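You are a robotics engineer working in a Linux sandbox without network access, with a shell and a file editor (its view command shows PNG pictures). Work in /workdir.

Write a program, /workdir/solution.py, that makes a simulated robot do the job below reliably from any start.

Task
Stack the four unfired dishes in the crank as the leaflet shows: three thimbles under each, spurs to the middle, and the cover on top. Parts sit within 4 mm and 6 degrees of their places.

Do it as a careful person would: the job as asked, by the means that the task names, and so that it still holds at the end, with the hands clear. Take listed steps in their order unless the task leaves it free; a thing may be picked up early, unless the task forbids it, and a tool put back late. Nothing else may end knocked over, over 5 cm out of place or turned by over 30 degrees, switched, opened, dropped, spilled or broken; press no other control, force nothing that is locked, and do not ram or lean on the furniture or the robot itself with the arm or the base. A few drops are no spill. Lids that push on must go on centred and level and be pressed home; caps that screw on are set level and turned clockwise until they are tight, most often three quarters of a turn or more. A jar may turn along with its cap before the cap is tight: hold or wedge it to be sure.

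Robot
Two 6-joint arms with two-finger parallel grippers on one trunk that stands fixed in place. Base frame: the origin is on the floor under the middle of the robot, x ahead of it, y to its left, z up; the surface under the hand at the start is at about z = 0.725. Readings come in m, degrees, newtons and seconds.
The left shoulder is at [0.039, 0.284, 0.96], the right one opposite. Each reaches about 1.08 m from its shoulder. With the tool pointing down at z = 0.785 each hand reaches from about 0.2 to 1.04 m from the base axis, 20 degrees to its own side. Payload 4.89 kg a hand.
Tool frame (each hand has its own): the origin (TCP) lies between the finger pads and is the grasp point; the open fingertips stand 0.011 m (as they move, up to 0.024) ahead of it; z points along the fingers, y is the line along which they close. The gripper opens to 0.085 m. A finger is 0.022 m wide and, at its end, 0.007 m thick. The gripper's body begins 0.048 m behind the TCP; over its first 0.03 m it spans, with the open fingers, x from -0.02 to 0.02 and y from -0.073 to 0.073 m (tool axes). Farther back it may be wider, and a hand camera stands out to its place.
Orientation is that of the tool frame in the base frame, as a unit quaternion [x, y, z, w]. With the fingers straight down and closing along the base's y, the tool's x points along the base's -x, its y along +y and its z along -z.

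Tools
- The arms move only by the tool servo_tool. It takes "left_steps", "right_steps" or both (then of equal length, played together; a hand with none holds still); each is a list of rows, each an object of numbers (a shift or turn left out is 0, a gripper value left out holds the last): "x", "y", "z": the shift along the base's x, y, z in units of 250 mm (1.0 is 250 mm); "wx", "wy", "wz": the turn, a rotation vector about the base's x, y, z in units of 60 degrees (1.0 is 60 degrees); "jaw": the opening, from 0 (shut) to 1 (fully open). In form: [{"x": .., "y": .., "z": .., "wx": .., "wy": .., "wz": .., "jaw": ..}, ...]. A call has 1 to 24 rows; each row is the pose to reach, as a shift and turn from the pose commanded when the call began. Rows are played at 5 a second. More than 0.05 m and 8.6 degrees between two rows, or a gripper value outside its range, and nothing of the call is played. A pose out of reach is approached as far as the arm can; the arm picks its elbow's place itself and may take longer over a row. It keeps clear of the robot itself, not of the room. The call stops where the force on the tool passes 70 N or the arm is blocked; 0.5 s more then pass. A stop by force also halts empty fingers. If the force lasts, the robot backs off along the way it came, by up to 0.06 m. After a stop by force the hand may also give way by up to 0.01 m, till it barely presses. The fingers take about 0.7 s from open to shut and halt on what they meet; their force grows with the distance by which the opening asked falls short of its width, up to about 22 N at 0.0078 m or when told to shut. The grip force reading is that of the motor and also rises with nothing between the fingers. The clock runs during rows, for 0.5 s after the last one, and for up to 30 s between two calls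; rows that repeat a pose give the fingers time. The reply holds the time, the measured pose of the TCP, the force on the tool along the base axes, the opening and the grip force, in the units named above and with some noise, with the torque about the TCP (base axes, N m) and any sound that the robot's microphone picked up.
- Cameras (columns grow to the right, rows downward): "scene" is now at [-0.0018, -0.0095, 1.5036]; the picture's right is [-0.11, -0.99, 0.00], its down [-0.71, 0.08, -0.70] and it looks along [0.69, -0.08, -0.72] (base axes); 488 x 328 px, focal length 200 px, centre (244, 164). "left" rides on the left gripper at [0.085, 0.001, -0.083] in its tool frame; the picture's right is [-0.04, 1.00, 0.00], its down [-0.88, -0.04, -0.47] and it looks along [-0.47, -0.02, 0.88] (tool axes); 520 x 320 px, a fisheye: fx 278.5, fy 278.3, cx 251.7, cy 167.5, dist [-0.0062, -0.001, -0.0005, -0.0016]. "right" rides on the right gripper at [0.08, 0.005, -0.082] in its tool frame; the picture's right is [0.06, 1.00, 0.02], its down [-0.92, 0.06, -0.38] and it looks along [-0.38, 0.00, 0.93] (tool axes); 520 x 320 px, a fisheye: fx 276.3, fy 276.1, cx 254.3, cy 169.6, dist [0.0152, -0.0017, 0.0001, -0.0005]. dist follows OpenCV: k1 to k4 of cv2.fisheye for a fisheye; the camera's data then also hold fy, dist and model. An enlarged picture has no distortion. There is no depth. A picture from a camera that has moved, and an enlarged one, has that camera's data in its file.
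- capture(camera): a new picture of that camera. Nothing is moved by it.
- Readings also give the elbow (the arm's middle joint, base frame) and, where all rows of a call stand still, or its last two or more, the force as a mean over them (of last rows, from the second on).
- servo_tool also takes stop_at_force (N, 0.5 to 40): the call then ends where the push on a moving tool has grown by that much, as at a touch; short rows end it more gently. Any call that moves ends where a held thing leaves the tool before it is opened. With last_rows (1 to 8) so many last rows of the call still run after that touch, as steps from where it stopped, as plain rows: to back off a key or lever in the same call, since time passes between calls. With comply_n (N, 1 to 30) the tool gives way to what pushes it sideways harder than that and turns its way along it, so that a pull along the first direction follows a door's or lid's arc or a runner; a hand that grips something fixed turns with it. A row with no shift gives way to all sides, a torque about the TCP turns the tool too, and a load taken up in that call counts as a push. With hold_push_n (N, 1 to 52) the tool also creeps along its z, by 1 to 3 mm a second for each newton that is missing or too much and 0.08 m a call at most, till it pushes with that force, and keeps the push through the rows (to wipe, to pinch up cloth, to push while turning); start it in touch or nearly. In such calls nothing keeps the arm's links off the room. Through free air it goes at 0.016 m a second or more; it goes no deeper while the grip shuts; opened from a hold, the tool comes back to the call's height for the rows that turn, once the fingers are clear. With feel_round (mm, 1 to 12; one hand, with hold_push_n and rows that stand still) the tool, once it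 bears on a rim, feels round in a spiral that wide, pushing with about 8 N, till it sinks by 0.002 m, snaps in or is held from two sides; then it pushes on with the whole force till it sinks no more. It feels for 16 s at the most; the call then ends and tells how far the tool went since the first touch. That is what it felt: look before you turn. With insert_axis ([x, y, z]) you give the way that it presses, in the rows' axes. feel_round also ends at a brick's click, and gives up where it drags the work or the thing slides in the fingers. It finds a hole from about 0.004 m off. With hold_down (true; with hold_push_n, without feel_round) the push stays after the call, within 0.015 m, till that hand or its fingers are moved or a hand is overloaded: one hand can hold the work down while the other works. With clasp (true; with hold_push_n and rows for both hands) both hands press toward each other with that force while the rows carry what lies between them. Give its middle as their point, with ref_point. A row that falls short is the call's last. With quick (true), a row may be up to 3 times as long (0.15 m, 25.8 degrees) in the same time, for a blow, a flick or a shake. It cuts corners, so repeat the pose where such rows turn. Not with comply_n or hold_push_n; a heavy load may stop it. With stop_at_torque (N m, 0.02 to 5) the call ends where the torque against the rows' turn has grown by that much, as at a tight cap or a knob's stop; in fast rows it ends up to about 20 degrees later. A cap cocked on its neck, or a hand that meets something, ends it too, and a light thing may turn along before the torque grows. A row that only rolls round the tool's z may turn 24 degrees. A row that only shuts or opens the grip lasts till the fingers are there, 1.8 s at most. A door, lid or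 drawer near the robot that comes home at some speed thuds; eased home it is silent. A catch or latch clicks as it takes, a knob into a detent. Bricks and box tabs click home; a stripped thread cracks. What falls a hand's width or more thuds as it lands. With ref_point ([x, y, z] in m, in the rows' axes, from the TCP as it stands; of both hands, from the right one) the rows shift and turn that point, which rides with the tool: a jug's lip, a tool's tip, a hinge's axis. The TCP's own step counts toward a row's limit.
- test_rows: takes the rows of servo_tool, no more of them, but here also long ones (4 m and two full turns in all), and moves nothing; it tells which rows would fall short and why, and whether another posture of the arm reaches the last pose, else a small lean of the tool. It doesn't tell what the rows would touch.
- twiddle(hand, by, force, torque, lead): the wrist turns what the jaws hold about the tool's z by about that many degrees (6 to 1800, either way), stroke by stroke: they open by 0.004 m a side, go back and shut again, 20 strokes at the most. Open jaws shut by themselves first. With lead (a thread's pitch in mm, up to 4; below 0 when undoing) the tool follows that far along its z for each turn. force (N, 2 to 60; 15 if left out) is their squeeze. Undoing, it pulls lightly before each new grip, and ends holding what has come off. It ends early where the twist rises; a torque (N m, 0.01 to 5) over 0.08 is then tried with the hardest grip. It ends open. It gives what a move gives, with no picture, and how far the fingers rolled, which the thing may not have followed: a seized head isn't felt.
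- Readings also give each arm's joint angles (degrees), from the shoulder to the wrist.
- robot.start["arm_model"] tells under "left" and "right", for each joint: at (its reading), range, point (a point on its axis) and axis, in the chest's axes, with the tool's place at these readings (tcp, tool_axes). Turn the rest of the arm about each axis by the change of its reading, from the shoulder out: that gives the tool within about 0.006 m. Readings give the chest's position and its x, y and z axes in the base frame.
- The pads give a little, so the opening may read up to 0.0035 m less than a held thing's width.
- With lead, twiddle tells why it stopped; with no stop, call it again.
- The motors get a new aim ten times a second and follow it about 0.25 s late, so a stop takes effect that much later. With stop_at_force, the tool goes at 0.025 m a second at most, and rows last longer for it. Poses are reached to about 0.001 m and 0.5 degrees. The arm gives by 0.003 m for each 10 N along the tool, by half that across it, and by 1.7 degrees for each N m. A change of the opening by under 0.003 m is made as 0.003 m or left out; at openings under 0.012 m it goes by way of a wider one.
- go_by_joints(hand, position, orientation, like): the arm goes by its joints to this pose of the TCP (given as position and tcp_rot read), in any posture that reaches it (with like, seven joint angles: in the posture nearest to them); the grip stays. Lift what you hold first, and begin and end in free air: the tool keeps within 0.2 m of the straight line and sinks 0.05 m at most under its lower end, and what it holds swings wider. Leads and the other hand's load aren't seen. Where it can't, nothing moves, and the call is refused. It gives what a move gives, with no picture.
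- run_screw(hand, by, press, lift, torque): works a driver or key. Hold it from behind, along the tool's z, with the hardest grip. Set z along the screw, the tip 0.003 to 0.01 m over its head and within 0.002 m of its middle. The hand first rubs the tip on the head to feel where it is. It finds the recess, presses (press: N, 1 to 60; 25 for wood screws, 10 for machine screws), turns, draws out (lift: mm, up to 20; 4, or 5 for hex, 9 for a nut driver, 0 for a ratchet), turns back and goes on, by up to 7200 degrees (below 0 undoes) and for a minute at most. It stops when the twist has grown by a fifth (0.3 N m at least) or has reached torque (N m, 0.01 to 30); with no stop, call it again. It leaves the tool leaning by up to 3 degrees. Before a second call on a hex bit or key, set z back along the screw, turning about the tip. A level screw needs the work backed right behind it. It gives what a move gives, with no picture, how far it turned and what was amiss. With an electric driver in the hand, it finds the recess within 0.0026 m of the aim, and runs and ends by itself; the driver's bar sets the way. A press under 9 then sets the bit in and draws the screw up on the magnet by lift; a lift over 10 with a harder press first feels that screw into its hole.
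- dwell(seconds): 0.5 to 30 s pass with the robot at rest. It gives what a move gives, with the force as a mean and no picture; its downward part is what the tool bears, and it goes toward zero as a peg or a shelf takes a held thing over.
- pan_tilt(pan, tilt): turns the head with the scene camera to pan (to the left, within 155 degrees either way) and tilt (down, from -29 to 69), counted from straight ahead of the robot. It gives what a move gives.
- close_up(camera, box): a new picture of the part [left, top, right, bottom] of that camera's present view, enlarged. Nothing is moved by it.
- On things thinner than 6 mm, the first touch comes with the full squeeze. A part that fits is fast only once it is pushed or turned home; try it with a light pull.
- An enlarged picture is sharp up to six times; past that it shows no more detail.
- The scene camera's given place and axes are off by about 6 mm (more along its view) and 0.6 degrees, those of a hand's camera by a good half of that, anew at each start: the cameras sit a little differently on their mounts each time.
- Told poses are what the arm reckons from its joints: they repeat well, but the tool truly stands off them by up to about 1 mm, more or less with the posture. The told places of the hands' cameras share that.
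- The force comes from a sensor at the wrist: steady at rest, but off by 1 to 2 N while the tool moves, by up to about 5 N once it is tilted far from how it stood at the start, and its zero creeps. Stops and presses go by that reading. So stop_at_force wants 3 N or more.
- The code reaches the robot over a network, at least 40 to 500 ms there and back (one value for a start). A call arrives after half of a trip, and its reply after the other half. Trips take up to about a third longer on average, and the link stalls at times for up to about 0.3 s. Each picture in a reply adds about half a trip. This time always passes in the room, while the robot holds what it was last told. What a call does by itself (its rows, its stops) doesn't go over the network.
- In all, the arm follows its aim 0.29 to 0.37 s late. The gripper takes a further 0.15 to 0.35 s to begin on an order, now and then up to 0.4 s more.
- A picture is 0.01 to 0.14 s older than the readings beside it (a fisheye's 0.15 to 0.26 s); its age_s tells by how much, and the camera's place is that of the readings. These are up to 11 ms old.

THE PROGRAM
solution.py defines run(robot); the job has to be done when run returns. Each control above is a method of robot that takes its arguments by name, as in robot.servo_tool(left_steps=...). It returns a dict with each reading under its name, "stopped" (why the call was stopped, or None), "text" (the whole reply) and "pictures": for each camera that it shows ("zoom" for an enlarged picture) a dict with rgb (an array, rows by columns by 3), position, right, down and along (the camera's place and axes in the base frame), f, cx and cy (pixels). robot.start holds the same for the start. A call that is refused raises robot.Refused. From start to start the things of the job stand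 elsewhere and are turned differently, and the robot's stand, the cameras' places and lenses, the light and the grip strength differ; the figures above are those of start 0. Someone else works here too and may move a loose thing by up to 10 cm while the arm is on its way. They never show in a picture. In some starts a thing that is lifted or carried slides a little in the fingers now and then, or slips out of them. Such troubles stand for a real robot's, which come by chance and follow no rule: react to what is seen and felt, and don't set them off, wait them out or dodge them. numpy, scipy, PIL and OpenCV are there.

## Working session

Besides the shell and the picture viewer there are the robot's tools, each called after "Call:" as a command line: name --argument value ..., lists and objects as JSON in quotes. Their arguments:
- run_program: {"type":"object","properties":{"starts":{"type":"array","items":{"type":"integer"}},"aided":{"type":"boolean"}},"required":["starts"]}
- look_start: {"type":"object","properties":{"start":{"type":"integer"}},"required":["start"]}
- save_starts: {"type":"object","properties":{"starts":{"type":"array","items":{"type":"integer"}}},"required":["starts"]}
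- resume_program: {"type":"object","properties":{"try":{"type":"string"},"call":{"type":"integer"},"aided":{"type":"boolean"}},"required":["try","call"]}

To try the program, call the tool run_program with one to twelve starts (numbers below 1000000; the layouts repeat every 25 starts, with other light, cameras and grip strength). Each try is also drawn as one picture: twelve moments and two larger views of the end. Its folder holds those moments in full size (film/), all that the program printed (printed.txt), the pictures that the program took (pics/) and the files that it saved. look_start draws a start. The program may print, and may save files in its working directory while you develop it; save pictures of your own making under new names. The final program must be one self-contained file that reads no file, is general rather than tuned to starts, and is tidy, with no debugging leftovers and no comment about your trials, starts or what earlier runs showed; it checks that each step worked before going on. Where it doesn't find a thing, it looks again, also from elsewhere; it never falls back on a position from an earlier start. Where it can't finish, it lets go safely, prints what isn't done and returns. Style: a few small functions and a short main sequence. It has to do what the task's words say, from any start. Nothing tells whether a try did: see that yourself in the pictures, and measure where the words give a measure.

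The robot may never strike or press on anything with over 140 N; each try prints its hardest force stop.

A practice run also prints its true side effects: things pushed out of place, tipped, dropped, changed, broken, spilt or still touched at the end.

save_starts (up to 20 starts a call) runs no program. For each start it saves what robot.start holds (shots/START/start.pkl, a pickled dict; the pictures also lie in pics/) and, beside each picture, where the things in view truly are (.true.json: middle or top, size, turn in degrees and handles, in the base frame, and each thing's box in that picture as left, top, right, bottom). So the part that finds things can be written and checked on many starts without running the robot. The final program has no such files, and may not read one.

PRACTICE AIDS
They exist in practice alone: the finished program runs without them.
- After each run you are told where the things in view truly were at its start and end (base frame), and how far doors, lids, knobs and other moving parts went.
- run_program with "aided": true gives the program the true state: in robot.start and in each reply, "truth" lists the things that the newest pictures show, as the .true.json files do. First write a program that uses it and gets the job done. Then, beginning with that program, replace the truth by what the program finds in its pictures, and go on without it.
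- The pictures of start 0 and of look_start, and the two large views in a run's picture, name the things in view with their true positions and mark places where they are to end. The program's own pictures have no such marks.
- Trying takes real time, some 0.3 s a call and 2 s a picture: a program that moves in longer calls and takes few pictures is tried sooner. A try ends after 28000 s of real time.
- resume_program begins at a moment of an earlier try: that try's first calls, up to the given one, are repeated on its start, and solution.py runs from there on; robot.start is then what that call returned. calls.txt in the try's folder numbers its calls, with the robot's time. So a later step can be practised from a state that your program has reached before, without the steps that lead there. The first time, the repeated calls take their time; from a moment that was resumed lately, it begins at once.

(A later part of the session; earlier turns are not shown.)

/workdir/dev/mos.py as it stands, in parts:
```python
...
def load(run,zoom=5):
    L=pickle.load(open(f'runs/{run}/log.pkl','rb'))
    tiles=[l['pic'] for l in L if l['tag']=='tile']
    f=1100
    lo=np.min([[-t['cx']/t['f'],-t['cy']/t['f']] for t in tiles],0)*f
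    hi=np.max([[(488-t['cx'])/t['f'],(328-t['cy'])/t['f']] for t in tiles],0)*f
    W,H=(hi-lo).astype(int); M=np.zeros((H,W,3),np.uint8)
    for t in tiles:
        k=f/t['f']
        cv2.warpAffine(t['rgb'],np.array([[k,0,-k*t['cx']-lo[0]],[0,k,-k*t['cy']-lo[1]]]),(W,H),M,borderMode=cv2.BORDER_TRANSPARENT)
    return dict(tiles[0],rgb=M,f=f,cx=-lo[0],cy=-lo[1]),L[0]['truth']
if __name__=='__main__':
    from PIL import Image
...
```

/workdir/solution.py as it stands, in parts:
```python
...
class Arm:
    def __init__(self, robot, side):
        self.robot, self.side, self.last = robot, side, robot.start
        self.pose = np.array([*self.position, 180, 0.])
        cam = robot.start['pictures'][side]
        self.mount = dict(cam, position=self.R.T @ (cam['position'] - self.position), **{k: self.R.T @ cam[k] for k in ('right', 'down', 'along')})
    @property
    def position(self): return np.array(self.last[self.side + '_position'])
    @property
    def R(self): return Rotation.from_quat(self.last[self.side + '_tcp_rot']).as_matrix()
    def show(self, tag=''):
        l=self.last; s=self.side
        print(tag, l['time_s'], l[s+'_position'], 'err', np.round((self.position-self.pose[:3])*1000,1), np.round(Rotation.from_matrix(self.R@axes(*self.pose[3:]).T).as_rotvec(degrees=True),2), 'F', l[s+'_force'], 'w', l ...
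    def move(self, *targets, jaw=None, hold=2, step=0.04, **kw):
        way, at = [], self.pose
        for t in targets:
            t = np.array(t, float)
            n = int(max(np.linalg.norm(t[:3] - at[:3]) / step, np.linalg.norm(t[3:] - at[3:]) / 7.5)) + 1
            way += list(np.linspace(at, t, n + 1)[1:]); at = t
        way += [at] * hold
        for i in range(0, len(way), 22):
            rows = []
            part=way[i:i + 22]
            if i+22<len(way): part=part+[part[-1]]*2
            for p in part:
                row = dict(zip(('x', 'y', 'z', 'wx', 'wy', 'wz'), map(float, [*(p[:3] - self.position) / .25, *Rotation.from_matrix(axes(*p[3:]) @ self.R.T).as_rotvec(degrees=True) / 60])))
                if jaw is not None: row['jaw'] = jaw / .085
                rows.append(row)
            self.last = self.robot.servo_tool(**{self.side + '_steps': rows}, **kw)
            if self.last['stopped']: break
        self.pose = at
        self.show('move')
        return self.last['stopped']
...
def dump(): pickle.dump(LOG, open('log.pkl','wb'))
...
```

View /workdir/v/a.png

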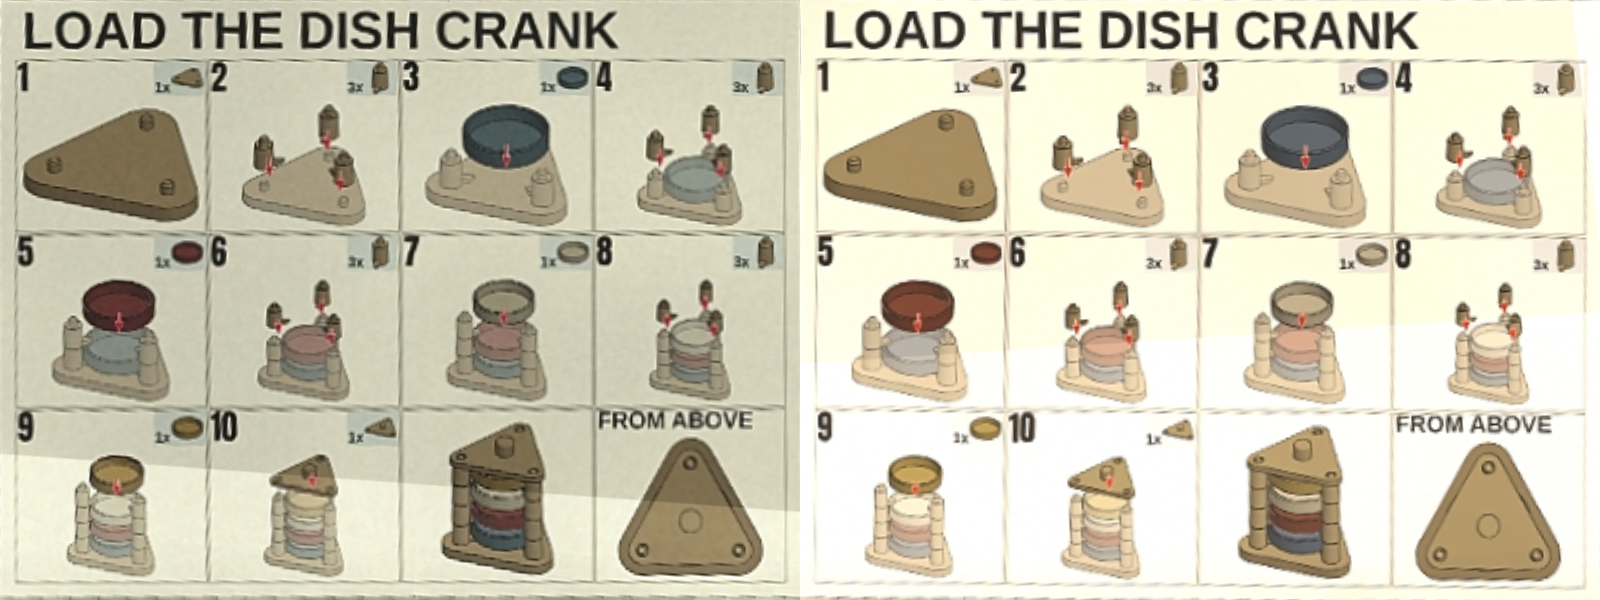

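```bash
cd /workdir; cat > src/1_parts.py <<'EOF'
"""Loads the dish crank: four tiers of three thimbles and a dish, then the cover.

Parts are found by fitting edge models to enlarged pictures. The fingers lean, with the hand's
camera on top, which gives them reach and a view from above. Poses are 4 x 4 matrices in metres,
angles are in degrees, and the parts' shapes are in millimetres at their nominal size.
"""
import itertools
from dataclasses import dataclass

import cv2
import numpy as np
from numpy.linalg import inv, norm
from scipy import ndimage
from scipy.optimize import linear_sum_assignment
from scipy.spatial import ConvexHull
from scipy.spatial.transform import Rotation

MM = 0.001


class Mishap(Exception):
    """A step did not work."""


# ---------------------------------------------------------------- poses

def frame(x=0, y=0, z=0, heading=0, lean=0, roll=0):
    pose = np.eye(4)
    pose[:3, :3] = Rotation.from_euler("ZYX", [heading, -lean, roll], degrees=True).as_matrix()
    pose[:3, 3] = x, y, z
    return pose


def moved(pose, points):
    return np.asarray(points) @ np.swapaxes(pose[..., :3, :3], -1, -2) + pose[..., None, :3, 3]


def nudged(pose, shift=(0, 0, 0), turn=(0, 0, 0)):
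    """The pose shifted along, and turned in place about, the base's axes."""
    out = pose.copy()
    out[:3, :3] = Rotation.from_rotvec(turn, degrees=True).as_matrix() @ pose[:3, :3]
    out[:3, 3] += shift
    return out


def difference(pose, start):
    """The shift and the turn that lead from start to pose."""
    turn = Rotation.from_matrix(pose[:3, :3] @ start[:3, :3].T)
    return pose[:3, 3] - start[:3, 3], turn.as_rotvec(degrees=True)


def apart(a, b):
    return norm(a[:2, 3] - b[:2, 3])


# ---------------------------------------------------------------- the parts

PEG_CIRCLE, BASE_TOP, TIER, PEG, SPUR_TOP = 61.1, 12.9, 30, 10, 7
CORNERS = PEG_CIRCLE * np.array([[1, 0], [-0.5, 0.866], [-0.5, -0.866]])


def ring(radius, z, centres=((0, 0),)):
    """A level outline at this distance round one centre or several."""
    angles = np.radians(np.arange(5, 360, 10))
    out, centres = np.c_[np.cos(angles), np.sin(angles)], np.array(centres)
    return np.c_[centres[np.argmax(out @ centres.T, 1)] + radius * out, np.full(len(out), z)]


def peg(z, centre=(0, 0)):
    return [ring(4, z + PEG, [centre]), ring(5.9, z + 7.7, [centre]), ring(5.9, z, [centre])]


def plate_bulk(radius, top):
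    return [(*corner * out, top / 2, radius + 31 * (1 - out), top / 2)
            for corner in CORNERS for out in (0.25, 0.65, 1)]


@dataclass(eq=False)
class Kind:
    name: str
    count: int
    solids: list        # convex pieces from the top down, each a list of rings from the top down
    bulk: list          # upright cylinders (x, y, z, radius, half height) to keep clear of
    period: int         # the turn after which it looks the same
    grips: list = ()    # (x, y, z, heading, lean) of the middle of the pads
    width: float = 0    # between the pads
    sink: float = PEG   # how far below the tips of the pegs it sits in the crank


LEANS = (15, 25, 35, 45)
BASE = Kind("base", 1, [*(peg(BASE_TOP, c) for c in CORNERS),
                        [ring(26.85, z, 0.991 * CORNERS) for z in (12.4, 0)]],
            plate_bulk(27, BASE_TOP) + [(*c, 18, 6, 5) for c in CORNERS], 120)
COVER = Kind("cover", 1, [[ring(12.2, 25.3), ring(12.2, 8)], *([ring(6.55, 8, [c])] for c in CORNERS),
                          [ring(15.5, z, CORNERS) for z in (8, 0)]],
             plate_bulk(16, 8) + [(0, 0, 17, 13, 9)], 120,
             [(0, 0, 22.5, a, lean) for a in range(0, 360, 15) for lean in LEANS], 24.4)
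DISH = Kind("dish", 4, [[ring(42.7, 20)], [ring(47.65, 20), ring(46.7, 0)]],
            [(0, 0, 10, 48, 10)], 15,
            [(45 * np.cos(np.radians(a)), 45 * np.sin(np.radians(a)), 17.5, a + side, lean)
             for a in range(0, 360, 15) for side in (-90, 90) for lean in LEANS],
            5, TIER + PEG - SPUR_TOP)
THIMBLE = Kind("thimble", 12, [peg(TIER), [ring(11.43, TIER), ring(11.43, -0.3)],
                               [[(x, y, SPUR_TOP) for x, y in ((11.2, -5.1), (25.7, -2), (25.7, 2), (11.2, 5.1))]]],
               [(0, 0, 12, 12.5, 12), (0, 0, 18, 12.5, 12), (0, 0, 34, 6, 6), (19, 0, 4, 7, 3)], 360,
               [(0, 0, 20.5, a + back, lean) for a in np.arange(-45, 46, 11.25) for back in (0, 180)
                for lean in LEANS[1:]], 23.5)
SHEET = [[[(0, 0.21, 0), (0.299, 0.21, 0), (0.299, -0.21, 0), (0, -0.21, 0)]]]


@dataclass(eq=False)
class Part:
    kind: Kind
    pose: np.ndarray
    size: float = 1.0
    colour: np.ndarray = None
    seen_close: bool = False

    @property
    def shape(self):
        return [[np.array(r) * self.size * MM for r in solid] for solid in self.kind.solids]

    def point(self, x=0, y=0, z=15):
        return moved(self.pose, np.array([[x, y, z]]) * self.size * MM)[0]

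    @property
    def radius(self):
        return max(norm(r[:, :2], axis=1).max() for solid in self.shape for r in solid)

    def hulls(self):
        return [moved(self.pose, np.vstack(solid)) for solid in self.shape]

    def bulk(self, pose=None):
        return cylinders(self.pose if pose is None else pose, np.array(self.kind.bulk) * self.size * MM)

    def grips(self):
        """Tool poses in the part's own frame."""
        return np.array([frame(*np.multiply(g[:3], self.size * MM), *g[3:], 180) @ frame(z=-15 * MM)
                         for g in self.kind.grips])


def cylinders(pose, rows):
    centres = moved(pose, rows[:, :3])
    return np.concatenate([centres, np.broadcast_to(rows[:, 3:], (*centres.shape[:-1], 2))], -1)


EOF
cat > src/2_vision.py <<'EOF'
# ---------------------------------------------------------------- vision

class Picture:
    """A pinhole picture with its edges, as complex numbers at twice the gradient's angle."""

    def __init__(self, rgb, position, axes, f, centre):
        self.rgb, self.position, self.axes, self.f = rgb, position, axes, f
        self.matrix = np.array([[f, 0, centre[0]], [0, f, centre[1]], [0, 0, 1]]) @ axes
        soft = cv2.GaussianBlur(np.sqrt(rgb.astype(np.float32) + 10), (0, 0), 0.9) / 32
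        self.edge = ((cv2.Scharr(soft, -1, 1, 0) + 1j * cv2.Scharr(soft, -1, 0, 1)) ** 2).sum(2)
        self.grain = max(6 * np.median(abs(self.edge[::3, ::3])), 0.004)

    @classmethod
    def of(cls, data, shift=0):
        axes = np.array([data["right"], data["down"], data["along"]])
        return cls(data["rgb"], data["position"] + shift, axes, data["f"], (data["cx"] - 0.5, data["cy"] - 0.5))

    def project(self, points):
        p = (points - self.position) @ self.matrix.T
        return p[..., :2] / p[..., 2:]

    def on_level(self, uv, z):
        ray = np.linalg.solve(self.matrix, [*uv, 1])
        return self.position + ray * (z - self.position[2]) / ray[2]

    def colour(self, points):
        """The hue at these points, as log ratios that don't depend on the exposure."""
        u, v = np.rint(self.project(points)).astype(int).clip(0, np.array(self.rgb.shape[1::-1]) - 1).T
        level = np.log(np.median(self.rgb[v, u], 0) + 5)
        return level - level.mean()

    def plan(self, middle, half, pixel):
        """A square round middle as the camera would see it if it looked straight down."""
        n, f, axes = int(2 * half / pixel), (self.position[2] - middle[2]) / pixel, np.diag([1.0, -1, -1])
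        u, v = n / 2 - (axes @ (middle - self.position))[:2] / pixel
        fine = np.array([[3 * f, 0, 3 * u + 1], [0, 3 * f, 3 * v + 1], [0, 0, 1]]) @ axes
        rgb = cv2.warpPerspective(self.rgb, fine @ inv(self.matrix), (3 * n, 3 * n),
                                  borderMode=cv2.BORDER_REPLICATE)
        return Picture(cv2.resize(rgb, (n, n), interpolation=cv2.INTER_AREA), self.position, axes, f, (u, v))


def outline(pic, shape, pose, hide=()):
    """Points along the shape's visible edges, and the edges' normals in the picture."""
    masks = [ConvexHull(pic.project(hull)).equations for hull in hide]
    spacing = np.ptp(pic.project(moved(pose, np.vstack([s[0] for s in shape]))), axis=0).sum() / 80
    points, normals = [], []
    for rings in shape:
        corners, top = moved(pose, np.vstack(rings)), np.arange(len(rings[0]))
        hull = ConvexHull(pic.project(corners))
        a, b = np.unique(np.sort(np.r_[hull.simplices, np.c_[top, np.roll(top, 1)]]), axis=0).T
        sides = (hull.points[b] - hull.points[a]) @ [1, 1j]
        ends = np.r_[0, np.cumsum(abs(sides))]
        share, k = np.modf(np.interp(np.arange(spacing / 2, ends[-1], spacing), ends, range(len(ends))))
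        k = k.astype(int)
        along = corners[a[k]] + share[:, None] * (corners[b[k]] - corners[a[k]])
        uv = pic.project(along)
        seen = ((uv > 2) & (uv < np.array(pic.rgb.shape[1::-1]) - 3)).all(1)
        for mask in masks:
            seen &= (uv @ mask[:, :2].T + mask[:, 2]).max(1) > min(spacing, 4)
        points.append(along[seen])
        normals.append((1j * sides[k] / abs(sides[k]))[seen])
        masks.append(hull.equations)
    return np.vstack(points), np.concatenate(normals)


def match(pic, shape, guess, turns, span, hide=(), keep=2):
    """The best (pose, score) pairs within span of guess, on its level, at one of these turns."""
    corners = np.vstack([r for solid in shape for r in solid])
    middle = moved(guess, [corners.mean(0)])[0]
    pixel = norm(corners - corners.mean(0), axis=1).max() / 28
    plan = pic.plan(middle, span + 48 * pixel, pixel)
    field = plan.edge / (abs(plan.edge) + plan.grain)
    field = cv2.GaussianBlur(np.dstack([field.real, field.imag]).astype(np.float32), (0, 0), 0.7)
    poses, scores = [frame(*middle, turn) @ frame(*-middle) @ guess for turn in turns], []
    for pose in poses:
        points, normals = outline(plan, shape, pose, hide)
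        u, v = np.rint(plan.project(points) - plan.project(middle) + 47).astype(int).clip(0, 94).T
        template = np.zeros((95, 95, 2), np.float32)
        np.add.at(template, (v, u), np.c_[(normals ** 2).real, (normals ** 2).imag] / max(len(u), 25))
        scores.append(cv2.matchTemplate(field, template, cv2.TM_CCORR))
    best, which = np.max(scores, 0), np.argmax(scores, 0)
    peaks = sorted(np.argwhere(best == ndimage.maximum_filter(best, 15)), key=lambda p: -best[tuple(p)])
    return [(nudged(poses[which[v, u]], plan.on_level((u + 47, v + 47), middle[2]) - middle), best[v, u])
            for v, u in peaks[:keep]]


def nearest_edges(pic, points, normals, reach):
    """How many pixels along its normal each point's edge lies, and how clear that edge is (0 to 1)."""
    steps = np.arange(-int(reach) - 2, int(reach) + 3)
    at = (pic.project(points) @ [1, 1j])[:, None] + normals[:, None] * steps
    edge = ndimage.map_coordinates(pic.edge, [at.imag, at.real], order=1)
    edge = np.sqrt(np.maximum((edge * normals[:, None].conj() ** 2).real, 0) / pic.grain)
    before, here, after, steps = edge[:, :-2], edge[:, 1:-1], edge[:, 2:], steps[1:-1]
    offset = steps + ((after - before) / np.maximum(4 * here - 2 * before - 2 * after, 1e-6)).clip(-1, 1)
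    peak = here * ((here >= before) & (here > after))
    best = np.arange(len(peak)), np.argmax(peak / (peak + 3) / (1 + (steps / reach) ** 2), 1)
    return offset[best], peak[best] ** 2 / (peak[best] ** 2 + 1)


def fit(pic, shape, guess, slack, hide=()):
    """Pulls the shape onto the picture's edges. Returns its pose and the share of its edges found.

    slack tells how freely it may shift (mm) along and turn about each of the base's axes.
    """
    pose, total, slack = guess, np.zeros(6), np.multiply(slack, [MM, MM, MM, 1, 1, 1])
    extent = np.ptp(pic.project(moved(pose, np.vstack([s[0] for s in shape]))), axis=0).max()
    for share in (0.05, 0.05, 0.03, 0.02, 0.012, 0.008, 0.008):
        reach = max(share * extent, 2.5)
        points, normals = outline(pic, shape, pose, hide)
        if len(points) < 25:
            return guess, 0
        offset, weight = nearest_edges(pic, points, normals, reach)
        weight /= 1 + (2 * offset / reach) ** 4
        motions = [*np.eye(3), *(np.cross(axis, points - pose[:3, 3]) for axis in np.radians(np.eye(3)))]
        flow = np.array([pic.project(points + 0.01 * s * m) for s, m in zip(slack, motions)]) - pic.project(points)
        slope = (100 * flow @ [1, 1j] * normals.conj()).real
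        total += np.linalg.solve(slope * weight @ slope.T + 4 * np.eye(6), slope @ (weight * offset) - 4 * total)
        pose = nudged(guess, *np.split(total * slack, 2))
    return pose, weight.mean()


FOUND = 0.6
RESTING, FREE = (5, 5, 0.5, 0, 0, 5), (3, 3, 3, 3, 3, 3)


def all_turns(kind):
    return {DISH: [0], THIMBLE: range(0, 360, 8)}.get(kind, range(-60, 60, 4))


def locate(pic, shape, guess, turns, span, slack, hide=()):
    fits = [fit(pic, shape, pose, slack, hide) for pose, _ in match(pic, shape, guess, turns, span, hide)]
    return max(fits, key=lambda found: found[1])


EOF
cat > src/3_arm.py <<'EOF'
# ---------------------------------------------------------------- the arms

OPEN = 0.085


def finger_tip(opening):
    """How far (mm) the fingertips stand ahead of the TCP."""
    return np.interp(opening, [0.025, 0.045, 0.06, OPEN], [23.8, 21.7, 19.3, 11.2])


def hand_bulk(opening):
    """Cylinders in the tool frame that cover the fingers, the gripper, its camera and the wrist."""
    y, tip = opening / MM / 2, finger_tip(opening)
    finger = [(7, y + 4, tip - 4, 4), (4, y + 7, tip - 14, 7), (4, y + 8, tip - 27, 8),
              (5, y + 11, tip - 45, 12), (0, y + 24, tip - 56, 14), (0, 20, -65, 20), (0, 53, -65, 20)]
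    balls = {(a * x, b * y, z, r) for x, y, z, r in finger for a in (-1, 1) for b in (-1, 1)}
    balls |= {(0, 0, -100, 40), (0, 0, -140, 42), (0, 0, -190, 45), (0, 0, -242, 60), (65, 0, -95, 28)}
    return np.array([(*ball, ball[3]) for ball in sorted(balls)]) * MM


def open_pads():
    """The light sides and the inner faces of the fully open pads, as a shape in the tool frame."""
    side = [(11, 44, -25.9), (11, 44, 8.4), (11, 49.2, 8.4), (11, 49.2, -25.9)]
    face = [(x, 42.6, z) for x, z in ((11, -25.9), (11, 8.2), (8, 11.2), (-8, 11.2), (-11, 8.2), (-11, -25.9))]
    return [[np.array(corners) * [1, sign, 1] * MM] for corners in (side, face) for sign in (-1, 1)]


class Arm:
    def __init__(self, robot, side):
        self.robot, self.side, self.reply = robot, side, robot.start
        self.sign = 1 if side == "left" else -1
        self.held = self.hold = None    # the part in the fingers, and its pose in the tool frame
        model = robot.start["arm_model"][side]
        joints, across = np.array(model["point"]), np.array(model["axis"][1])
        self.root = joints[0] + robot.start["chest position"]
        self.offset = (joints[0] - joints[6]) @ across
        self.upper, self.fore = norm(np.cross(np.diff(joints[2:5], axis=0), across), axis=1)
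        self.wrist, self.hand = norm(joints[6] - joints[5]), norm(model["tcp"] - joints[6])
        self.lens = robot.start["pictures"][side]
        self.eye = moved(inv(self.pose), [self.lens["position"]])[0]
        self.eye_axes = np.array([self.lens[k] for k in ("right", "down", "along")]) @ self.pose[:3, :3]
        self.eye_error = np.zeros(3)

    @property
    def pose(self):
        pose = frame(*self.reply[self.side + "_position"])
        pose[:3, :3] = Rotation.from_quat(self.reply[self.side + "_tcp_rot"]).as_matrix()
        return pose

    @property
    def opening(self):
        return self.reply[self.side + "_gripper_width"]

    def bearing(self, points):
        """The heading of the arm's plane when it passes through these points."""
        x, y = points[..., 0] - self.root[0], points[..., 1] - self.root[1]
        return np.degrees(np.arctan2(y, x) + np.arcsin((self.offset / np.hypot(x, y)).clip(-1, 1)))

    def posture(self, poses):
        """For each tool pose: the reach to spare, the last joint's turn to spare, the forearm's cylinders."""
        x, z = poses[:, :3, 0], poses[:, :3, 2]
        centre = poses[:, :3, 3] - self.hand * z
        bearing = np.radians(self.bearing(centre))
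        out = np.c_[np.cos(bearing), np.sin(bearing), 0 * bearing]
        across = np.cross([0, 0, 1], out)
        link = np.cross(z, across)
        link /= norm(link, axis=1, keepdims=True)
        span = centre - self.wrist * link + self.offset * across - self.root
        length = norm(span, axis=1, keepdims=True)
        cosine = ((self.upper ** 2 + length ** 2 - self.fore ** 2) / (2 * self.upper * length)).clip(-1, 1)
        elbow = (span * cosine + np.cross(span, across) * np.sqrt(1 - cosine ** 2)) * self.upper / length
        limb = [span - share * self.offset * across for share in (1, 0.5)]
        limb = np.stack(limb + [span + share * (elbow - span) for share in (0, 0.2, 0.4, 0.6)], 1) + self.root
        turn = np.degrees(np.arccos((x * link).sum(1).clip(-1, 1))) - 5
        return self.upper + self.fore - length[:, 0], turn, np.pad(limb, ((0, 0), (0, 0), (0, 2)), constant_values=0.058)

    def route(self, stops, pace=0.03):
        """Poses a row apart through the stops; the tool turns the way that its last joint allows."""
        keys = []
        for pose in stops:
            upright = Rotation.from_matrix(pose[:3, :3] * [1, -1, -1])
            heading, pitch, roll = upright.as_euler("ZYX", degrees=True)
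            keys.append(np.r_[pose[:3, 3], (heading - self.bearing(pose[:3, 3])) % 360, -pitch, roll + 180])
        rows = [row for a, b in zip(keys, keys[1:])
                for row in np.linspace(a, b, int(max(norm((b - a)[:3]) / pace, norm((b - a)[3:]) / 5.5)) + 2)[1:]]
        return np.array([frame(*row[:3], row[3] + self.bearing(row), *row[4:]) for row in rows])

    def drawn_in(self, poses):
        """The poses, brought toward the shoulder where they are out of reach."""
        poses = np.array(poses)
        for _ in range(2):
            inward = self.root[:2] - poses[:, :2, 3]
            short = np.maximum(0.01 - self.posture(poses)[0], 0)
            poses[:, :2, 3] += inward * (short / norm(inward, axis=1))[:, None]
        return poses

    def play(self, poses, jaw=None, **options):
        """Plays the poses and lets the arm come to rest. Returns why it was stopped, if it was."""
        for first in range(0, len(poses), 22):
            rows = []
            for pose in poses[first:first + 22]:
                shift, turn = difference(pose, self.pose)
                rows.append(dict(zip(("x", "y", "z", "wx", "wy", "wz"), np.r_[shift / 0.25, turn / 60].tolist())))
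            if jaw is not None:
                rows[0]["jaw"] = float(jaw / OPEN)
            self.reply = self.robot.servo_tool(**{self.side + "_steps": rows + rows[-1:] * 2}, **options)
            if self.held:
                self.held.pose = self.pose @ self.hold
            if self.reply["stopped"]:
                return self.reply["stopped"]
        return None

    def follow(self, poses, **options):
        stopped = self.play(poses, **options)
        if stopped or norm(difference(poses[-1], self.pose)[0]) > 5 * MM:
            raise Mishap(f"the {self.side} hand did not get there: {stopped or 'it fell short'}")

    def move(self, *stops, pace=0.02, **options):
        self.follow(self.route([self.pose, *stops], pace), **options)

    def settle(self, pose):
        """Takes out what the last move left over."""
        for _ in range(3):
            shift, turn = difference(pose, self.pose)
            if norm(shift) > 0.25 * MM or norm(turn) > 0.25:
                self.move(pose)

    def jaws(self, opening):
        self.play([self.pose] * 3, jaw=opening)

    def viewpoint(self, pose, point, distance):
        """The pose, shifted so that the camera has the point straight ahead of it."""
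        ahead = moved(pose, [self.eye + distance * self.eye_axes[2]])[..., 0, :]
        pose = pose.copy()
        pose[..., :3, 3] += point - ahead
        return pose

    def picture(self, point, radius):
        """An enlarged picture of what lies within radius of the point, or None if it is out of view."""
        ray = self.eye_axes @ (moved(inv(self.pose), [point])[0] - self.eye)
        off_axis, f = norm(ray[:2]) + 1e-9, self.lens["f"]
        middle = ray[:2] / off_axis * np.arctan2(off_axis, ray[2]) * f + [self.lens["cx"], self.lens["cy"]]
        half = max(f * np.arctan(radius / norm(ray)), 44)
        box = np.clip([middle - half, middle + half], 0, self.lens["rgb"].shape[1::-1])
        if min(box[1] - box[0]) < half:
            return None
        reply = self.robot.close_up(camera=self.side, box=box.ravel().tolist())
        self.reply = {**self.reply, **reply}
        return Picture.of(reply["pictures"]["zoom"], self.pose[:3, :3] @ self.eye_error)

    def hulls(self):
        """The convex pieces of the gripper that stand in its camera's view."""
        y, tip = self.opening / MM / 2, finger_tip(self.opening)
        finger = [(11.3, y, tip), (11.3, y + 7.5, tip), (8, y + 14, tip - 6), (11.3, y, tip - 40), (11.3, y + 18, tip - 40)]
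        links = [(14, y, tip - 37), (14, y + 22, tip - 37), (20, 5, -75), (20, 75, -75), (20, y + 40, tip - 55)]
        return [moved(self.pose, np.r_[piece, np.multiply(piece, [-1, 1, 1])] * [1, sign, 1] * MM)
                for piece in (finger, links) for sign in (-1, 1)]

    def calibrate(self):
        """Finds where the camera truly sits from where it sees the open pads."""
        pic, pads = self.picture(self.pose[:3, 3], 0.07), open_pads()
        shifts = itertools.product((-6, -2, 2, 6), (-4, 0, 4), (-8, -4, 0, 4, 8))
        fits = [fit(pic, pads, self.pose @ frame(*np.multiply(s, MM)), (5, 5, 5, 0, 0, 0)) for s in shifts]
        pose, score = max(fits, key=lambda found: found[1])
        if score > FOUND:
            self.eye_error = -(inv(self.pose) @ pose)[:3, 3]
            self.eye = self.eye + self.eye_error
        return score > FOUND


EOF
cat > src/4_bench.py <<'EOF'
# ---------------------------------------------------------------- what is where

class Bench:
    def __init__(self, robot):
        self.robot = robot
        self.arms = [Arm(robot, "left"), Arm(robot, "right")]
        self.height, self.size = 0.725, 1.0     # both are measured before anything is touched
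        self.scene_error = np.zeros(3)
        self.base = self.leaflet = self.area = None
        self.loose, self.stacked = [], []

    def clearance(self, arm, poses, opening, ignore=None):
        """The least gap between the arm, with what it holds, and the things on the bench, at each pose."""
        body = np.concatenate([cylinders(poses, hand_bulk(opening)), arm.posture(poses)[2]], 1)
        gaps = [(body[..., 2] - 1.3 * body[..., 4]).min(1) - self.height]
        gaps[0] = np.where(gaps[0] > 0, np.inf, gaps[0])
        if arm.held:
            body = np.concatenate([body, arm.held.bulk(poses @ arm.hold)], 1)
        if self.leaflet is not None:
            local = moved(inv(self.leaflet), body[..., :3])
            gaps.append((norm(local - local.clip([0, -0.22, -0.1], [0.3, 0.22, 0.005]), axis=2) - body[..., 3]).min(1))
        for part in [self.base, *self.stacked, *self.loose]:
            if part not in (None, ignore, arm.held):
                for x, y, z, radius, half in part.bulk():
                    beside = np.hypot(body[..., 0] - x, body[..., 1] - y) - body[..., 3] - radius
                    gaps.append(np.maximum(beside, body[..., 2] - body[..., 4] - z - half).min(1))
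        return np.min(gaps, 0)

    def seat(self, kind, tier, corner=0):
        """Where a part of this kind belongs in the crank."""
        unit, z = self.size * MM, BASE_TOP + tier * TIER
        if kind is THIMBLE:
            return self.base.pose @ frame(*CORNERS[corner] * unit, z * unit, 120 * corner + 180)
        return self.base.pose @ frame(z=(z + SPUR_TOP * (kind is DISH)) * unit)


def travel(bench, arm, goal, jaw=None):
    """Takes the hand to goal, no higher than it needs to pass over everything."""
    for rise in np.arange(0, 0.26, 0.02):
        level = max(arm.pose[2, 3], goal[2, 3]) + rise
        ends = arm.drawn_in([frame(z=level - pose[2, 3]) @ pose for pose in (arm.pose, goal)])
        if bench.clearance(arm, arm.drawn_in(arm.route(ends, 0.01)), max(arm.opening, jaw or 0)).min() > 0.015:
            stops = [arm.pose, ends[0], *arm.drawn_in(arm.route(ends, 0.025)), goal]
            return arm.follow(arm.route(stops, 0.03), jaw=jaw)
    raise Mishap(f"the {arm.side} hand has no free way")


def park(bench, but=None):
    """Takes the hands out to the sides, clear of the work and of the head's view."""
    for arm in bench.arms:
        spot = frame(0.33, 0.68 * arm.sign, 0.98, 0, 0, 180)
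        if arm is not but and apart(arm.pose, spot) > 0.01:
            x_axis, swing = arm.pose[:3, 0], arm.bearing(spot[:3, 3]) - arm.bearing(arm.pose[:3, 3])
            travel(bench, arm, nudged(spot, turn=(0, 0, np.degrees(np.arctan2(x_axis[1], x_axis[0])) + swing)))


def panorama(bench, corners):
    """One sharp picture of the head's view between these points, put together from enlarged ones."""
    whole = Picture.of(bench.robot.capture(camera="scene")["pictures"]["scene"], bench.scene_error)
    tile, limit, zoom = np.array([90, 60]), np.array(whole.rgb.shape[1::-1]), 1100 / whole.f
    uv = whole.project(np.array(corners))
    low = uv.min(0).clip(0, limit - tile)
    high = uv.max(0).clip(low + tile, limit)
    centre = ((whole.matrix @ whole.axes[2])[:2] - low) * zoom
    matrix = np.array([[1100, 0, centre[0]], [0, 1100, centre[1]], [0, 0, 1]]) @ whole.axes
    rgb = np.zeros((*((high - low - 1) * zoom).astype(int)[::-1], 3), np.float32)
    counts = np.ceil((high - low - 4) / (tile - 4)).astype(int)
    for corner in itertools.product(*map(np.linspace, low, high - tile, counts)):
        reply = bench.robot.close_up(camera="scene", box=np.r_[corner, corner + tile].round(2).tolist())
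        piece = Picture.of(reply["pictures"]["zoom"])
        layer = cv2.warpPerspective(np.dstack([piece.rgb + 1.0, np.ones(piece.edge.shape)]),
                                    matrix @ inv(piece.matrix), rgb.shape[1::-1])
        inside = layer[..., 3] > 0.999
        both = inside & (rgb[..., 0] > 0)
        gain = np.median(rgb[both] / layer[both, :3], 0) if both.any() else 1
        rgb[inside] = layer[inside, :3] * gain
    return Picture(rgb, whole.position, whole.axes, 1100, centre)


def candidates(bench, pic, kind):
    """Everything in the picture that looks like a part of this kind standing on the bench."""
    shape = Part(kind, None, bench.size).shape
    body, turns, span = (shape[:2], [0], 0.06) if kind is THIMBLE else (shape, all_turns(kind), 0.18)
    rough = [found for x in np.arange(0.46 + span, 1.18, 2 * span) for y in np.arange(span - 0.72, 0.72, 2 * span)
             for found in match(pic, body, frame(x, y, bench.height), turns, span + 0.003, keep=5)]
    rough = sorted(rough, key=lambda found: -found[1])[:2 * kind.count + 4]
    return [(kind, *locate(pic, shape, pose, all_turns(kind), 0.004, RESTING)) for pose, _ in rough]


def survey(bench):
    """Finds the base and the loose parts with the head's camera."""
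    park(bench)
    pic = panorama(bench, [(x, y, bench.height) for x in (0.48, 1.2) for y in (-0.7, 0.7)])
    found = [c for kind in (BASE, COVER, DISH, THIMBLE) for c in candidates(bench, pic, kind)]
    parts = [bench.base, *bench.stacked] if bench.stacked else []
    for kind, pose, score in sorted(found, key=lambda c: (c[0] is THIMBLE, -c[2])):
        part = Part(kind, pose, bench.size)
        taken = any((norm(p.bulk()[:, :2] - part.point()[:2], axis=1) < p.bulk()[:, 3]).any() for p in parts)
        if score > FOUND and not taken and sum(p.kind is kind for p in parts) < kind.count:
            part.colour = pic.colour(moved(pose, ring(20, 15) * MM))
            parts.append(part)
    bench.base = next((p for p in parts if p.kind is BASE), None)
    bench.loose = [p for p in parts if p is not bench.base and p not in bench.stacked]
    return len(parts) == 18


def read_leaflet(bench):
    """The colours of the dishes in steps 3, 5, 7 and 9 of the leaflet, or None if it isn't seen."""
    guess = frame(*bench.base.pose[:3, 3] + [0.18, 0, 0.002], lean=60)
    pic = panorama(bench, moved(guess, [(x, y, 0) for x in (-0.08, 0.38) for y in (-0.36, 0.36)]))
    pose, score = locate(pic, SHEET, guess, range(-20, 21, 4), 0.16, (10, 10, 10, 2, 2, 5))
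    if score < FOUND:
        return None
    bench.leaflet = pose
    patch = np.array(list(itertools.product(range(-3, 4), range(-7, 8), [0])))
    spots = [(233, -56, 0), (149, 148, 0), (150, -54, 0), (63, 149, 0)]
    return np.array([pic.colour(moved(pose, (patch + spot) * MM)) for spot in spots])


def dish_order(bench):
    """Looks over the bench, from other sides if need be. Returns the dishes' colours from the bottom up."""
    pan, tilt = bench.robot.start["head pan, tilt"]
    for aside in (0, 15, -15):
        if aside:
            bench.robot.pan_tilt(pan=pan + aside, tilt=tilt)
        complete = survey(bench)
        drawn = read_leaflet(bench) if bench.base else None
        if complete and drawn is not None:
            break
    real = np.array([part.colour for part in bench.loose if part.kind is DISH])
    if drawn is None or len(real) < DISH.count:
        raise Mishap("the base, the leaflet or a dish is not to be seen")
    unlike = norm((drawn - drawn.mean(0))[:, None] - (real - real.mean(0)), axis=2)
    return real[linear_sum_assignment(unlike ** 2)[1]]


def sight(bench, arm, part, span, slack, turns=(0,), around=None):
    """The part's pose as the hand's camera sees it, or None if it isn't within span of where it was."""
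    pic = arm.picture(*(around or (part.point(), part.radius + span + 0.005)))
    if pic is None:
        return None
    above = [p for p in bench.stacked if p.pose[2, 3] > part.pose[2, 3] + 4 * MM]
    hide = arm.hulls() + [hull for p in [arm.held, *above] if p not in (None, part) for hull in p.hulls()]
    pose, score = locate(pic, part.shape, part.pose, turns, span, slack, hide)
    return pose if score > FOUND else None


def measure_base(bench):
    """Looks at the base from two heights, which gives its place, the parts' size and the bench's height."""
    base = bench.base
    arm = min(bench.arms, key=lambda a: norm(base.point() - a.root))
    aim = frame(heading=arm.bearing(base.point()) - 25 * arm.sign, lean=30, roll=180)
    eyes, rays = [], []
    for distance in (0.36, 0.21):
        travel(bench, arm, arm.viewpoint(aim, base.point(), distance), OPEN)
        pose = sight(bench, arm, base, 0.03, (10, 10, 10, 0, 0, 5), all_turns(BASE))
        if pose is None:
            raise Mishap("the base is not where the head saw it")
        eyes.append(moved(arm.pose, [arm.eye])[0])
        rays.append(pose[:3, 3] - eyes[-1])
    factor = (eyes[0] - eyes[1]) @ (rays[1] - rays[0]) / norm(rays[1] - rays[0]) ** 2
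    pose[:3, 3] = eyes[1] + factor * rays[1]
    shift = pose[:3, 3] - base.pose[:3, 3]
    bench.size, bench.height, bench.scene_error = bench.size * factor, pose[2, 3], bench.scene_error + shift
    for part in [base, *bench.loose]:
        part.pose, part.size = nudged(part.pose, shift), bench.size
    base.pose = pose
    bench.area = ConvexHull([part.point()[:2] for part in [base, *bench.loose]]).equations


EOF
cat > src/5_act.py <<'EOF'
# ---------------------------------------------------------------- choosing grips

def grip_opening(part):
    return (part.kind.width * part.size + 17) * MM


def grip_costs(bench, arm, part, poses):
    """How awkward each grip (columns) is with the part at each pose (rows); inf where it won't do."""
    grips = part.grips()
    tools = (np.array(poses)[:, None] @ grips).reshape(-1, 4, 4)
    raised = frame(z=0.05) @ tools
    reach, turn = np.minimum(arm.posture(tools)[:2], arm.posture(raised)[:2])
    usable = (reach > 0.01) & (turn > 7) & (arm.sign * arm.bearing(tools[:, :3, 3]) > -42)
    gap = np.zeros(len(tools))
    gap[usable] = bench.clearance(arm, tools[usable], grip_opening(part), part)
    lean = np.degrees(np.arctan2(tools[:, 2, 0], -tools[:, 2, 2]))
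    cost = 0.02 / gap.clip(MM, 0.02) + 0.05 / reach.clip(MM, 0.06) + abs(lean - 25) / 15
    return np.where(gap > 2.5 * MM, cost, np.inf).reshape(len(poses), len(grips))


def alike(kind, pose):
    return [pose @ frame(heading=turn) for turn in range(0, 360, kind.period)]


def free_spots(bench, part):
    """Poses on the bench, among the parts but clear of them, where this one can be set down."""
    others = np.vstack([p.bulk() for p in [bench.base, *bench.loose] if p is not part])
    spots = np.array(list(itertools.product(np.arange(0.5, 0.9, 0.02), np.arange(-0.5, 0.5, 0.02))))
    spots = spots[(spots @ bench.area[:, :2].T + bench.area[:, 2]).max(1) < 0.03 - part.radius / 2]
    room = (norm(spots[:, None] - others[:, :2], axis=2) - others[:, 3]).min(1) - part.radius
    stretch = np.max([norm(spots - arm.root[:2], axis=1) for arm in bench.arms], 0)
    chosen = []
    for k in np.argsort(stretch - 5 * room.clip(0, 0.04)):
        if room[k] > 0.012 and len(chosen) < 6 and all(norm(spots[k] - spot) > 0.09 for spot in chosen):
            chosen.append(spots[k])
    return [frame(*spot, bench.height, turn) for spot in chosen for turn in range(0, 360, 30)]


@dataclass
class Carry:
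    cost: float
    part: Part
    arm: Arm
    grip: np.ndarray
    goal: np.ndarray
    final: bool


def best_carry(bench, part, goals, later=0, final=False):
    """The least awkward way to bring the part to one of the goals, each with its later cost."""
    carries = []
    for arm in bench.arms:
        cost = grip_costs(bench, arm, part, [part.pose])
        if cost.min() < np.inf:
            cost = cost + grip_costs(bench, arm, part, goals) + np.reshape(later, (-1, 1))
        goal, grip = np.unravel_index(cost.argmin(), cost.shape)
        carries.append(Carry(cost.min(), part, arm, part.grips()[grip], goals[goal], final))
    return min(carries, key=lambda carry: carry.cost)


def plan(bench, parts, seat):
    """The next carry: one of the parts to the seat, or else to a spot where it can be gripped anew."""
    seats = alike(parts[0].kind, seat)
    carry = min((best_carry(bench, part, seats, final=True) for part in parts), key=lambda c: c.cost)
    for part in parts:
        spots = free_spots(bench, part) if carry.cost == np.inf else []
        if spots:
            onward = [(grip_costs(bench, arm, part, spots) + grip_costs(bench, arm, part, seats).min(0)).min(1)
                      for arm in bench.arms]
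            carry = best_carry(bench, part, spots, np.min(onward, 0).clip(0, 100))
    if carry.cost == np.inf:
        raise Mishap(f"no hand can get at the {parts[0].kind.name}")
    return carry


# ---------------------------------------------------------------- handling

def view_distance(part):
    return 0.16 + 0.8 * part.radius


def look_at(bench, carry):
    """Brings the hand over the part, turned as for the grip, and measures where the part lies."""
    arm, part = carry.arm, carry.part
    park(bench, but=arm)
    view = arm.viewpoint(part.pose @ carry.grip, part.point(), view_distance(part))
    travel(bench, arm, arm.drawn_in([view])[0], OPEN)
    pose = sight(bench, arm, part, 0.018, RESTING, all_turns(part.kind))
    if pose is None:
        raise Mishap(f"the {part.kind.name} is not where it was")
    shift = (pose[:3, 3] - part.pose[:3, 3]) * (not part.seen_close)
    for other in bench.loose:
        if not other.seen_close and apart(other.pose, pose) < 0.15:
            other.pose = nudged(other.pose, shift)
    part.pose, part.seen_close = pose, True


def gripping(arm, part):
    return abs(arm.opening / MM - part.kind.width * part.size) < 3.5


def pick(bench, carry):
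    arm, part = carry.arm, carry.part
    travel(bench, arm, frame(z=0.04) @ part.pose @ carry.grip, grip_opening(part))
    pose = sight(bench, arm, part, 0.004, RESTING)
    if pose is None:
        raise Mishap(f"the {part.kind.name} is not where it was")
    part.pose, tool = pose, pose @ carry.grip
    arm.move(frame(z=0.033) @ tool, tool, pace=0.005, stop_at_force=6)
    arm.settle(tool)
    arm.jaws(0)
    arm.held, arm.hold = part, inv(arm.pose) @ part.pose
    if not gripping(arm, part):
        raise Mishap(f"the fingers did not close on the {part.kind.name}")
    arm.move(frame(z=0.05) @ tool, pace=0.012)


def check_hold(bench, arm):
    """Measures how the part lies in the fingers. Returns whether that has changed."""
    part = arm.held
    pose = sight(bench, arm, part, 0.008, FREE, (0, -5, 5, -10, 10)) if gripping(arm, part) else None
    if pose is None:
        raise Mishap(f"the {part.kind.name} has slipped")
    shift, turn = difference(pose, part.pose)
    part.pose, arm.hold = pose, inv(arm.pose) @ pose
    return norm(shift) > MM or norm(turn) > 1.5


def lower(arm, goal, spare=0.5 * MM):
    """Lowers the held part gently to goal. Returns how far above it the part was stopped."""
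    tool = goal @ inv(arm.hold)
    arm.play(arm.route([arm.pose, frame(z=-spare) @ tool], 1.5 * MM), stop_at_force=3.5)
    return arm.pose[2, 3] - tool[2, 3]


def let_go(arm):
    part = arm.held
    arm.jaws(grip_opening(part))
    arm.held = None
    arm.move(*arm.drawn_in([frame(z=0.05) @ arm.pose]), pace=0.012)


def set_down(bench, arm, goal):
    travel(bench, arm, frame(z=0.02) @ goal @ inv(arm.hold))
    check_hold(bench, arm)
    arm.move(frame(z=0.006) @ goal @ inv(arm.hold))
    lower(arm, goal, 2 * MM)
    let_go(arm)


def bearers(bench, kind, seat):
    """The parts that are to carry the one at this seat."""
    thimbles = [part for part in bench.stacked if part.kind is THIMBLE]
    if kind is not THIMBLE:
        return thimbles[-3:]
    return [bench.base, *(part for part in thimbles if apart(part.pose, seat) < 0.02)][-1:]


def take_aim(bench, arm, seat):
    """The seat, corrected by where the camera now sees the pegs."""
    below, pegs, errors = bearers(bench, arm.held.kind, seat), [], []
    for part in below:
        spot = seat[:3, 3] if part is bench.base else part.point(z=TIER)
        pose = sight(bench, arm, part, 0.005, (3, 3, 0.3, 0, 0, 0.3), around=(spot, 0.05 if part is bench.base else 0.03))
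        pegs.append(spot)
        if pose is not None:
            errors.append(moved(pose @ inv(part.pose), [spot])[0] - spot)
    if not errors:
        raise Mishap("the pegs are not where they were")
    return nudged(seat, np.mean(pegs, 0) + np.mean(errors, 0) - seat[:3, 3])


def insert(bench, arm, seat):
    """Seats the held part in the crank and lets go of it."""
    part = arm.held
    over = frame(z=part.kind.sink * part.size * MM + 0.006)
    back = -(seat @ inv(arm.hold))[:2, 0]
    aside = frame(*0.045 * back / norm(back), 0.012) @ over
    travel(bench, arm, aside @ seat @ inv(arm.hold))
    for _ in range(4):
        check_hold(bench, arm)
        goal = take_aim(bench, arm, seat)
        arm.move(frame(z=0.006) @ over @ goal @ inv(arm.hold), over @ goal @ inv(arm.hold), pace=0.012)
        check_hold(bench, arm)
        arm.settle(over @ goal @ inv(arm.hold))
        if lower(arm, goal) < 2.5 * MM:
            return let_go(arm)
        arm.move(over @ goal @ inv(arm.hold), aside @ goal @ inv(arm.hold), pace=0.005)
    raise Mishap(f"the {part.kind.name} does not go home")


def inspect(bench, arm, part, seat):
    """Looks at the top tier with the hand clear, and counts the part as stacked if it sits right."""
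    middle = np.r_[bench.base.pose[:2, 3], part.point()[2]]
    travel(bench, arm, arm.drawn_in([arm.viewpoint(arm.pose, middle, 0.22)])[0], OPEN)
    pose = sight(bench, arm, part, 0.008, FREE, all_turns(part.kind))
    if pose is None:
        raise Mishap(f"the {part.kind.name} is not in its seat")
    part.pose = pose
    shift, turn = difference(pose, seat)
    if norm(shift) > 3.5 * MM or norm(turn[:2 if part.kind is DISH else 3]) > 4:
        return False
    bench.loose.remove(part)
    bench.stacked.append(part)
    if part.kind is not COVER and len(bench.stacked) % 4 in (0, 3):
        for thimble in bearers(bench, DISH, seat):
            pose = sight(bench, arm, thimble, 0.005, RESTING)
            if pose is None:
                raise Mishap("a thimble has left its seat")
            thimble.pose = pose
    return True


def try_load(bench, parts, seat):
    """One carry toward filling the seat with one of the parts. Returns whether it is filled."""
    carry = plan(bench, parts, seat)
    look_at(bench, carry)
    exact = plan(bench, [carry.part], seat)
    if exact.arm is not carry.arm:
        look_at(bench, exact)
    pick(bench, exact)
    if not exact.final:
        set_down(bench, exact.arm, exact.goal)
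        return False
    insert(bench, exact.arm, exact.goal)
    return inspect(bench, exact.arm, exact.part, exact.goal)


def load(bench, kind, tier, corner=0, colour=None):
    for _ in range(4):
        parts = sorted((p for p in bench.loose if p.kind is kind), key=lambda p: -p.pose[0, 3])
        if colour is not None:
            parts = [min(parts, key=lambda p: norm(p.colour - colour))]
        far = [p for p in parts if p.pose[0, 3] > bench.base.pose[0, 3] - 0.03]
        if try_load(bench, far or parts, bench.seat(kind, tier, corner)):
            return
    raise Mishap("gave up")


def run(robot):
    bench = Bench(robot)
    for arm in bench.arms:
        arm.calibrate()
    colours = dish_order(bench)
    measure_base(bench)
    for tier, colour in enumerate(colours):
        for corner in range(3):
            load(bench, THIMBLE, tier, corner)
        load(bench, DISH, tier, colour=colour)
    load(bench, COVER, len(colours))
    park(bench)
EOF
cat > dev/rec.py <<'EOF'


_run = run
def run(robot):
    import pickle
    log = []
    def strip(r):
        r = dict(r); r['pictures'] = {k: {a: b for a, b in v.items() if a != 'rgb'} for k, v in r.get('pictures', {}).items()}
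        return r
    class Rec:
        start, Refused = robot.start, robot.Refused
        def __getattr__(self, name):
            def call(**kw):
                try: r = getattr(robot, name)(**kw)
                except robot.Refused as e:
                    log.append((name, kw, str(e))); raise
                log.append((name, kw, strip(r)))
                return r
            return call
    try: _run(Rec())
    except Exception as e:
        import traceback
        print('EXC', repr(e), [f'{f.name}:{f.lineno}' for f in traceback.extract_tb(e.__traceback__)][1:])
    finally: pickle.dump((robot.start, log), open('log.pkl', 'wb'))
EOF
cat > build.sh <<'EOF'
#!/bin/sh
cd /workdir; if [ "$1" = final ]; then cat src/*.py > solution.py; else cat src/*.py $1 dev/rec.py > solution.py; fi; python3 -m py_compile solution.py
EOF
chmod +x build.sh
cat > dev/replay.py <<'EOF'
"""replay.py RUN [-n: use present src] [-v] ; saves overlays of every locate in v/ov/"""
import sys,pickle,glob,os,types,time,shutil,numpy as np,cv2
from PIL import Image
np.set_printoptions(precision=1,suppress=True,linewidth=220)
class End(BaseException): pass
def module(run,new):
    src=''.join(open(f).read() for f in sorted(glob.glob('src/*.py'))) if new else open(f'runs/{run}/solution.py').read().split('\n_run = run')[0]
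    M=types.ModuleType('sol'); sys.modules['sol']=M; exec(compile(src,'solution.py','exec'),M.__dict__); return M
class Fake:
    class Refused(Exception): pass
    def __init__(s,run,verbose=False):
        s.start,s.log=pickle.load(open(f'runs/{run}/log.pkl','rb')); s.i=0; s.verbose=verbose; s.truth=s.start.get('truth')
        fs=[f for f in sorted(glob.glob(f'runs/{run}/pics/*.png'),key=lambda f:int(os.path.basename(f).split('_')[0])) if not os.path.basename(f).startswith('000')]
        s.files={}
        for i,(n,k,r) in enumerate(s.log):
            if isinstance(r,dict):
                for c in r['pictures']: s.files[i,c]=fs.pop(0)
    def reply(s,i):
        r=dict(s.log[i][2]); r['pictures']={c:dict(v,rgb=np.array(Image.open(s.files[i,c]).convert('RGB'))) for c,v in r['pictures'].items()}
        return r
    def __getattr__(s,name):
        def call(**kw):
            if s.i>=len(s.log): raise End('log ends')
            n,k,r=s.log[s.i]; s.i+=1
            if n!=name: raise End(f'diverged at {s.i}: {n} vs {name}')
            if isinstance(r,str): print('  REFUSED',r); raise s.Refused(r)
            r=s.reply(s.i-1)
            if r.get('truth'): s.truth=r['truth']
            if n=='servo_tool':
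                h='left' if 'left_steps' in k else 'right'
                extra=[l for l in r['text'].split('\n') if not l.startswith(('time_s','left_','right_','chest','head','left joints','right joints'))]
                if s.verbose or extra: print(f'  #{s.i} t={r["time_s"]} {h[0]}',np.array(r[h+'_position'])*1000,'F',r[h+'_force'],'w',r[h+'_gripper_width'],' '.join(extra).replace('the force on the tool changed by as much as was asked','TOUCH').replace("; the commanded pose now lies on the row's line, as far along as the tool got",'')[:200])
            return r
        return call
def draw(M,pic,shape,pose,hide=(),im=None,col=(255,0,255)):
    im=np.ascontiguousarray(pic.rgb.clip(0,255).astype(np.uint8)) if im is None else im
    for u,v in pic.project(M.outline(pic,shape,pose,hide)[0]): cv2.circle(im,(int(u*16),int(v*16)),10,col,-1,cv2.LINE_AA,4)
    return im
def yaw(p): return round(float(np.degrees(np.arctan2(p[1,0],p[0,0]))),1)
def trace(M,R,out='v/ov'):
    shutil.rmtree(out,ignore_errors=True); os.makedirs(out); last={}
    loc=M.locate
    def locate(pic,shape,guess,turns,span,slack,hide=()):
        p,s=loc(pic,shape,guess,turns,span,slack,hide); f=sys._getframe(1); who=f.f_code.co_name
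        if who in('sight','read_leaflet'):
            if who=='sight':
                g=f.f_back
                while g.f_code.co_name.startswith('<'): g=g.f_back
                who=g.f_code.co_name+' '+f.f_locals['part'].kind.name+' '+f.f_locals['arm'].side[0]
            d,t=M.difference(p,guess)
            print(f'#{R.i} {who} s={s:.2f}',p[:3,3]*1000,yaw(p),'d',d*1000,t)
            Image.fromarray(draw(M,pic,shape,p,hide)).save(f'{out}/{R.i}.png',compress_level=1)
        else: last[id(p)]=s; last['pic']=pic; last.setdefault('keep',[]).append(p)
        return p,s
    M.locate=locate
    def wrap(name,after,owner=M):
        if not hasattr(owner,name): return
        fn=getattr(owner,name)
        def w(*a,**k):
            r=fn(*a,**k); after(r,*a,**k); return r
        setattr(owner,name,w)
    def sv(r,b,*a,**k):
        ps=[p for p in [b.base,*b.loose] if p]; im=None
        print(f'#{R.i} survey',r,' '.join(f'{p.kind.name[0]}{last.get(id(p.pose),0):.2f}' for p in ps))
        for p in ps: im=draw(M,last['pic'],p.shape,p.pose,im=im)
        if im is not None: Image.fromarray(im).save(f'{out}/survey{R.i}.png',compress_level=1)
    wrap('survey',sv)
    wrap('calibrate',lambda r,a:print('calib',r,a.eye_error*1000),M.Arm)
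    wrap('measure_base',lambda r,b:print('size %.4f height %.4f'%(b.size,b.height)))
    wrap('dish_order',lambda r,b:print('order',(r*100).round().tolist()))
    pk=M.pick
    def pick(b,c,*a,**k):
        t=c.part.pose@c.grip
        print(f'== #{R.i} n={len(b.stacked)} {c.part.kind.name} {c.arm.side} cost {c.cost:.1f} final {c.final} rel {yaw(c.grip)} lean {np.degrees(np.arcsin(t[2,0])):.0f} head {yaw(t)}->{yaw(c.goal@c.grip)} goal',c.goal[:3,3]*1000,yaw(c.goal))
        return pk(b,c,*a,**k)
    M.pick=pick
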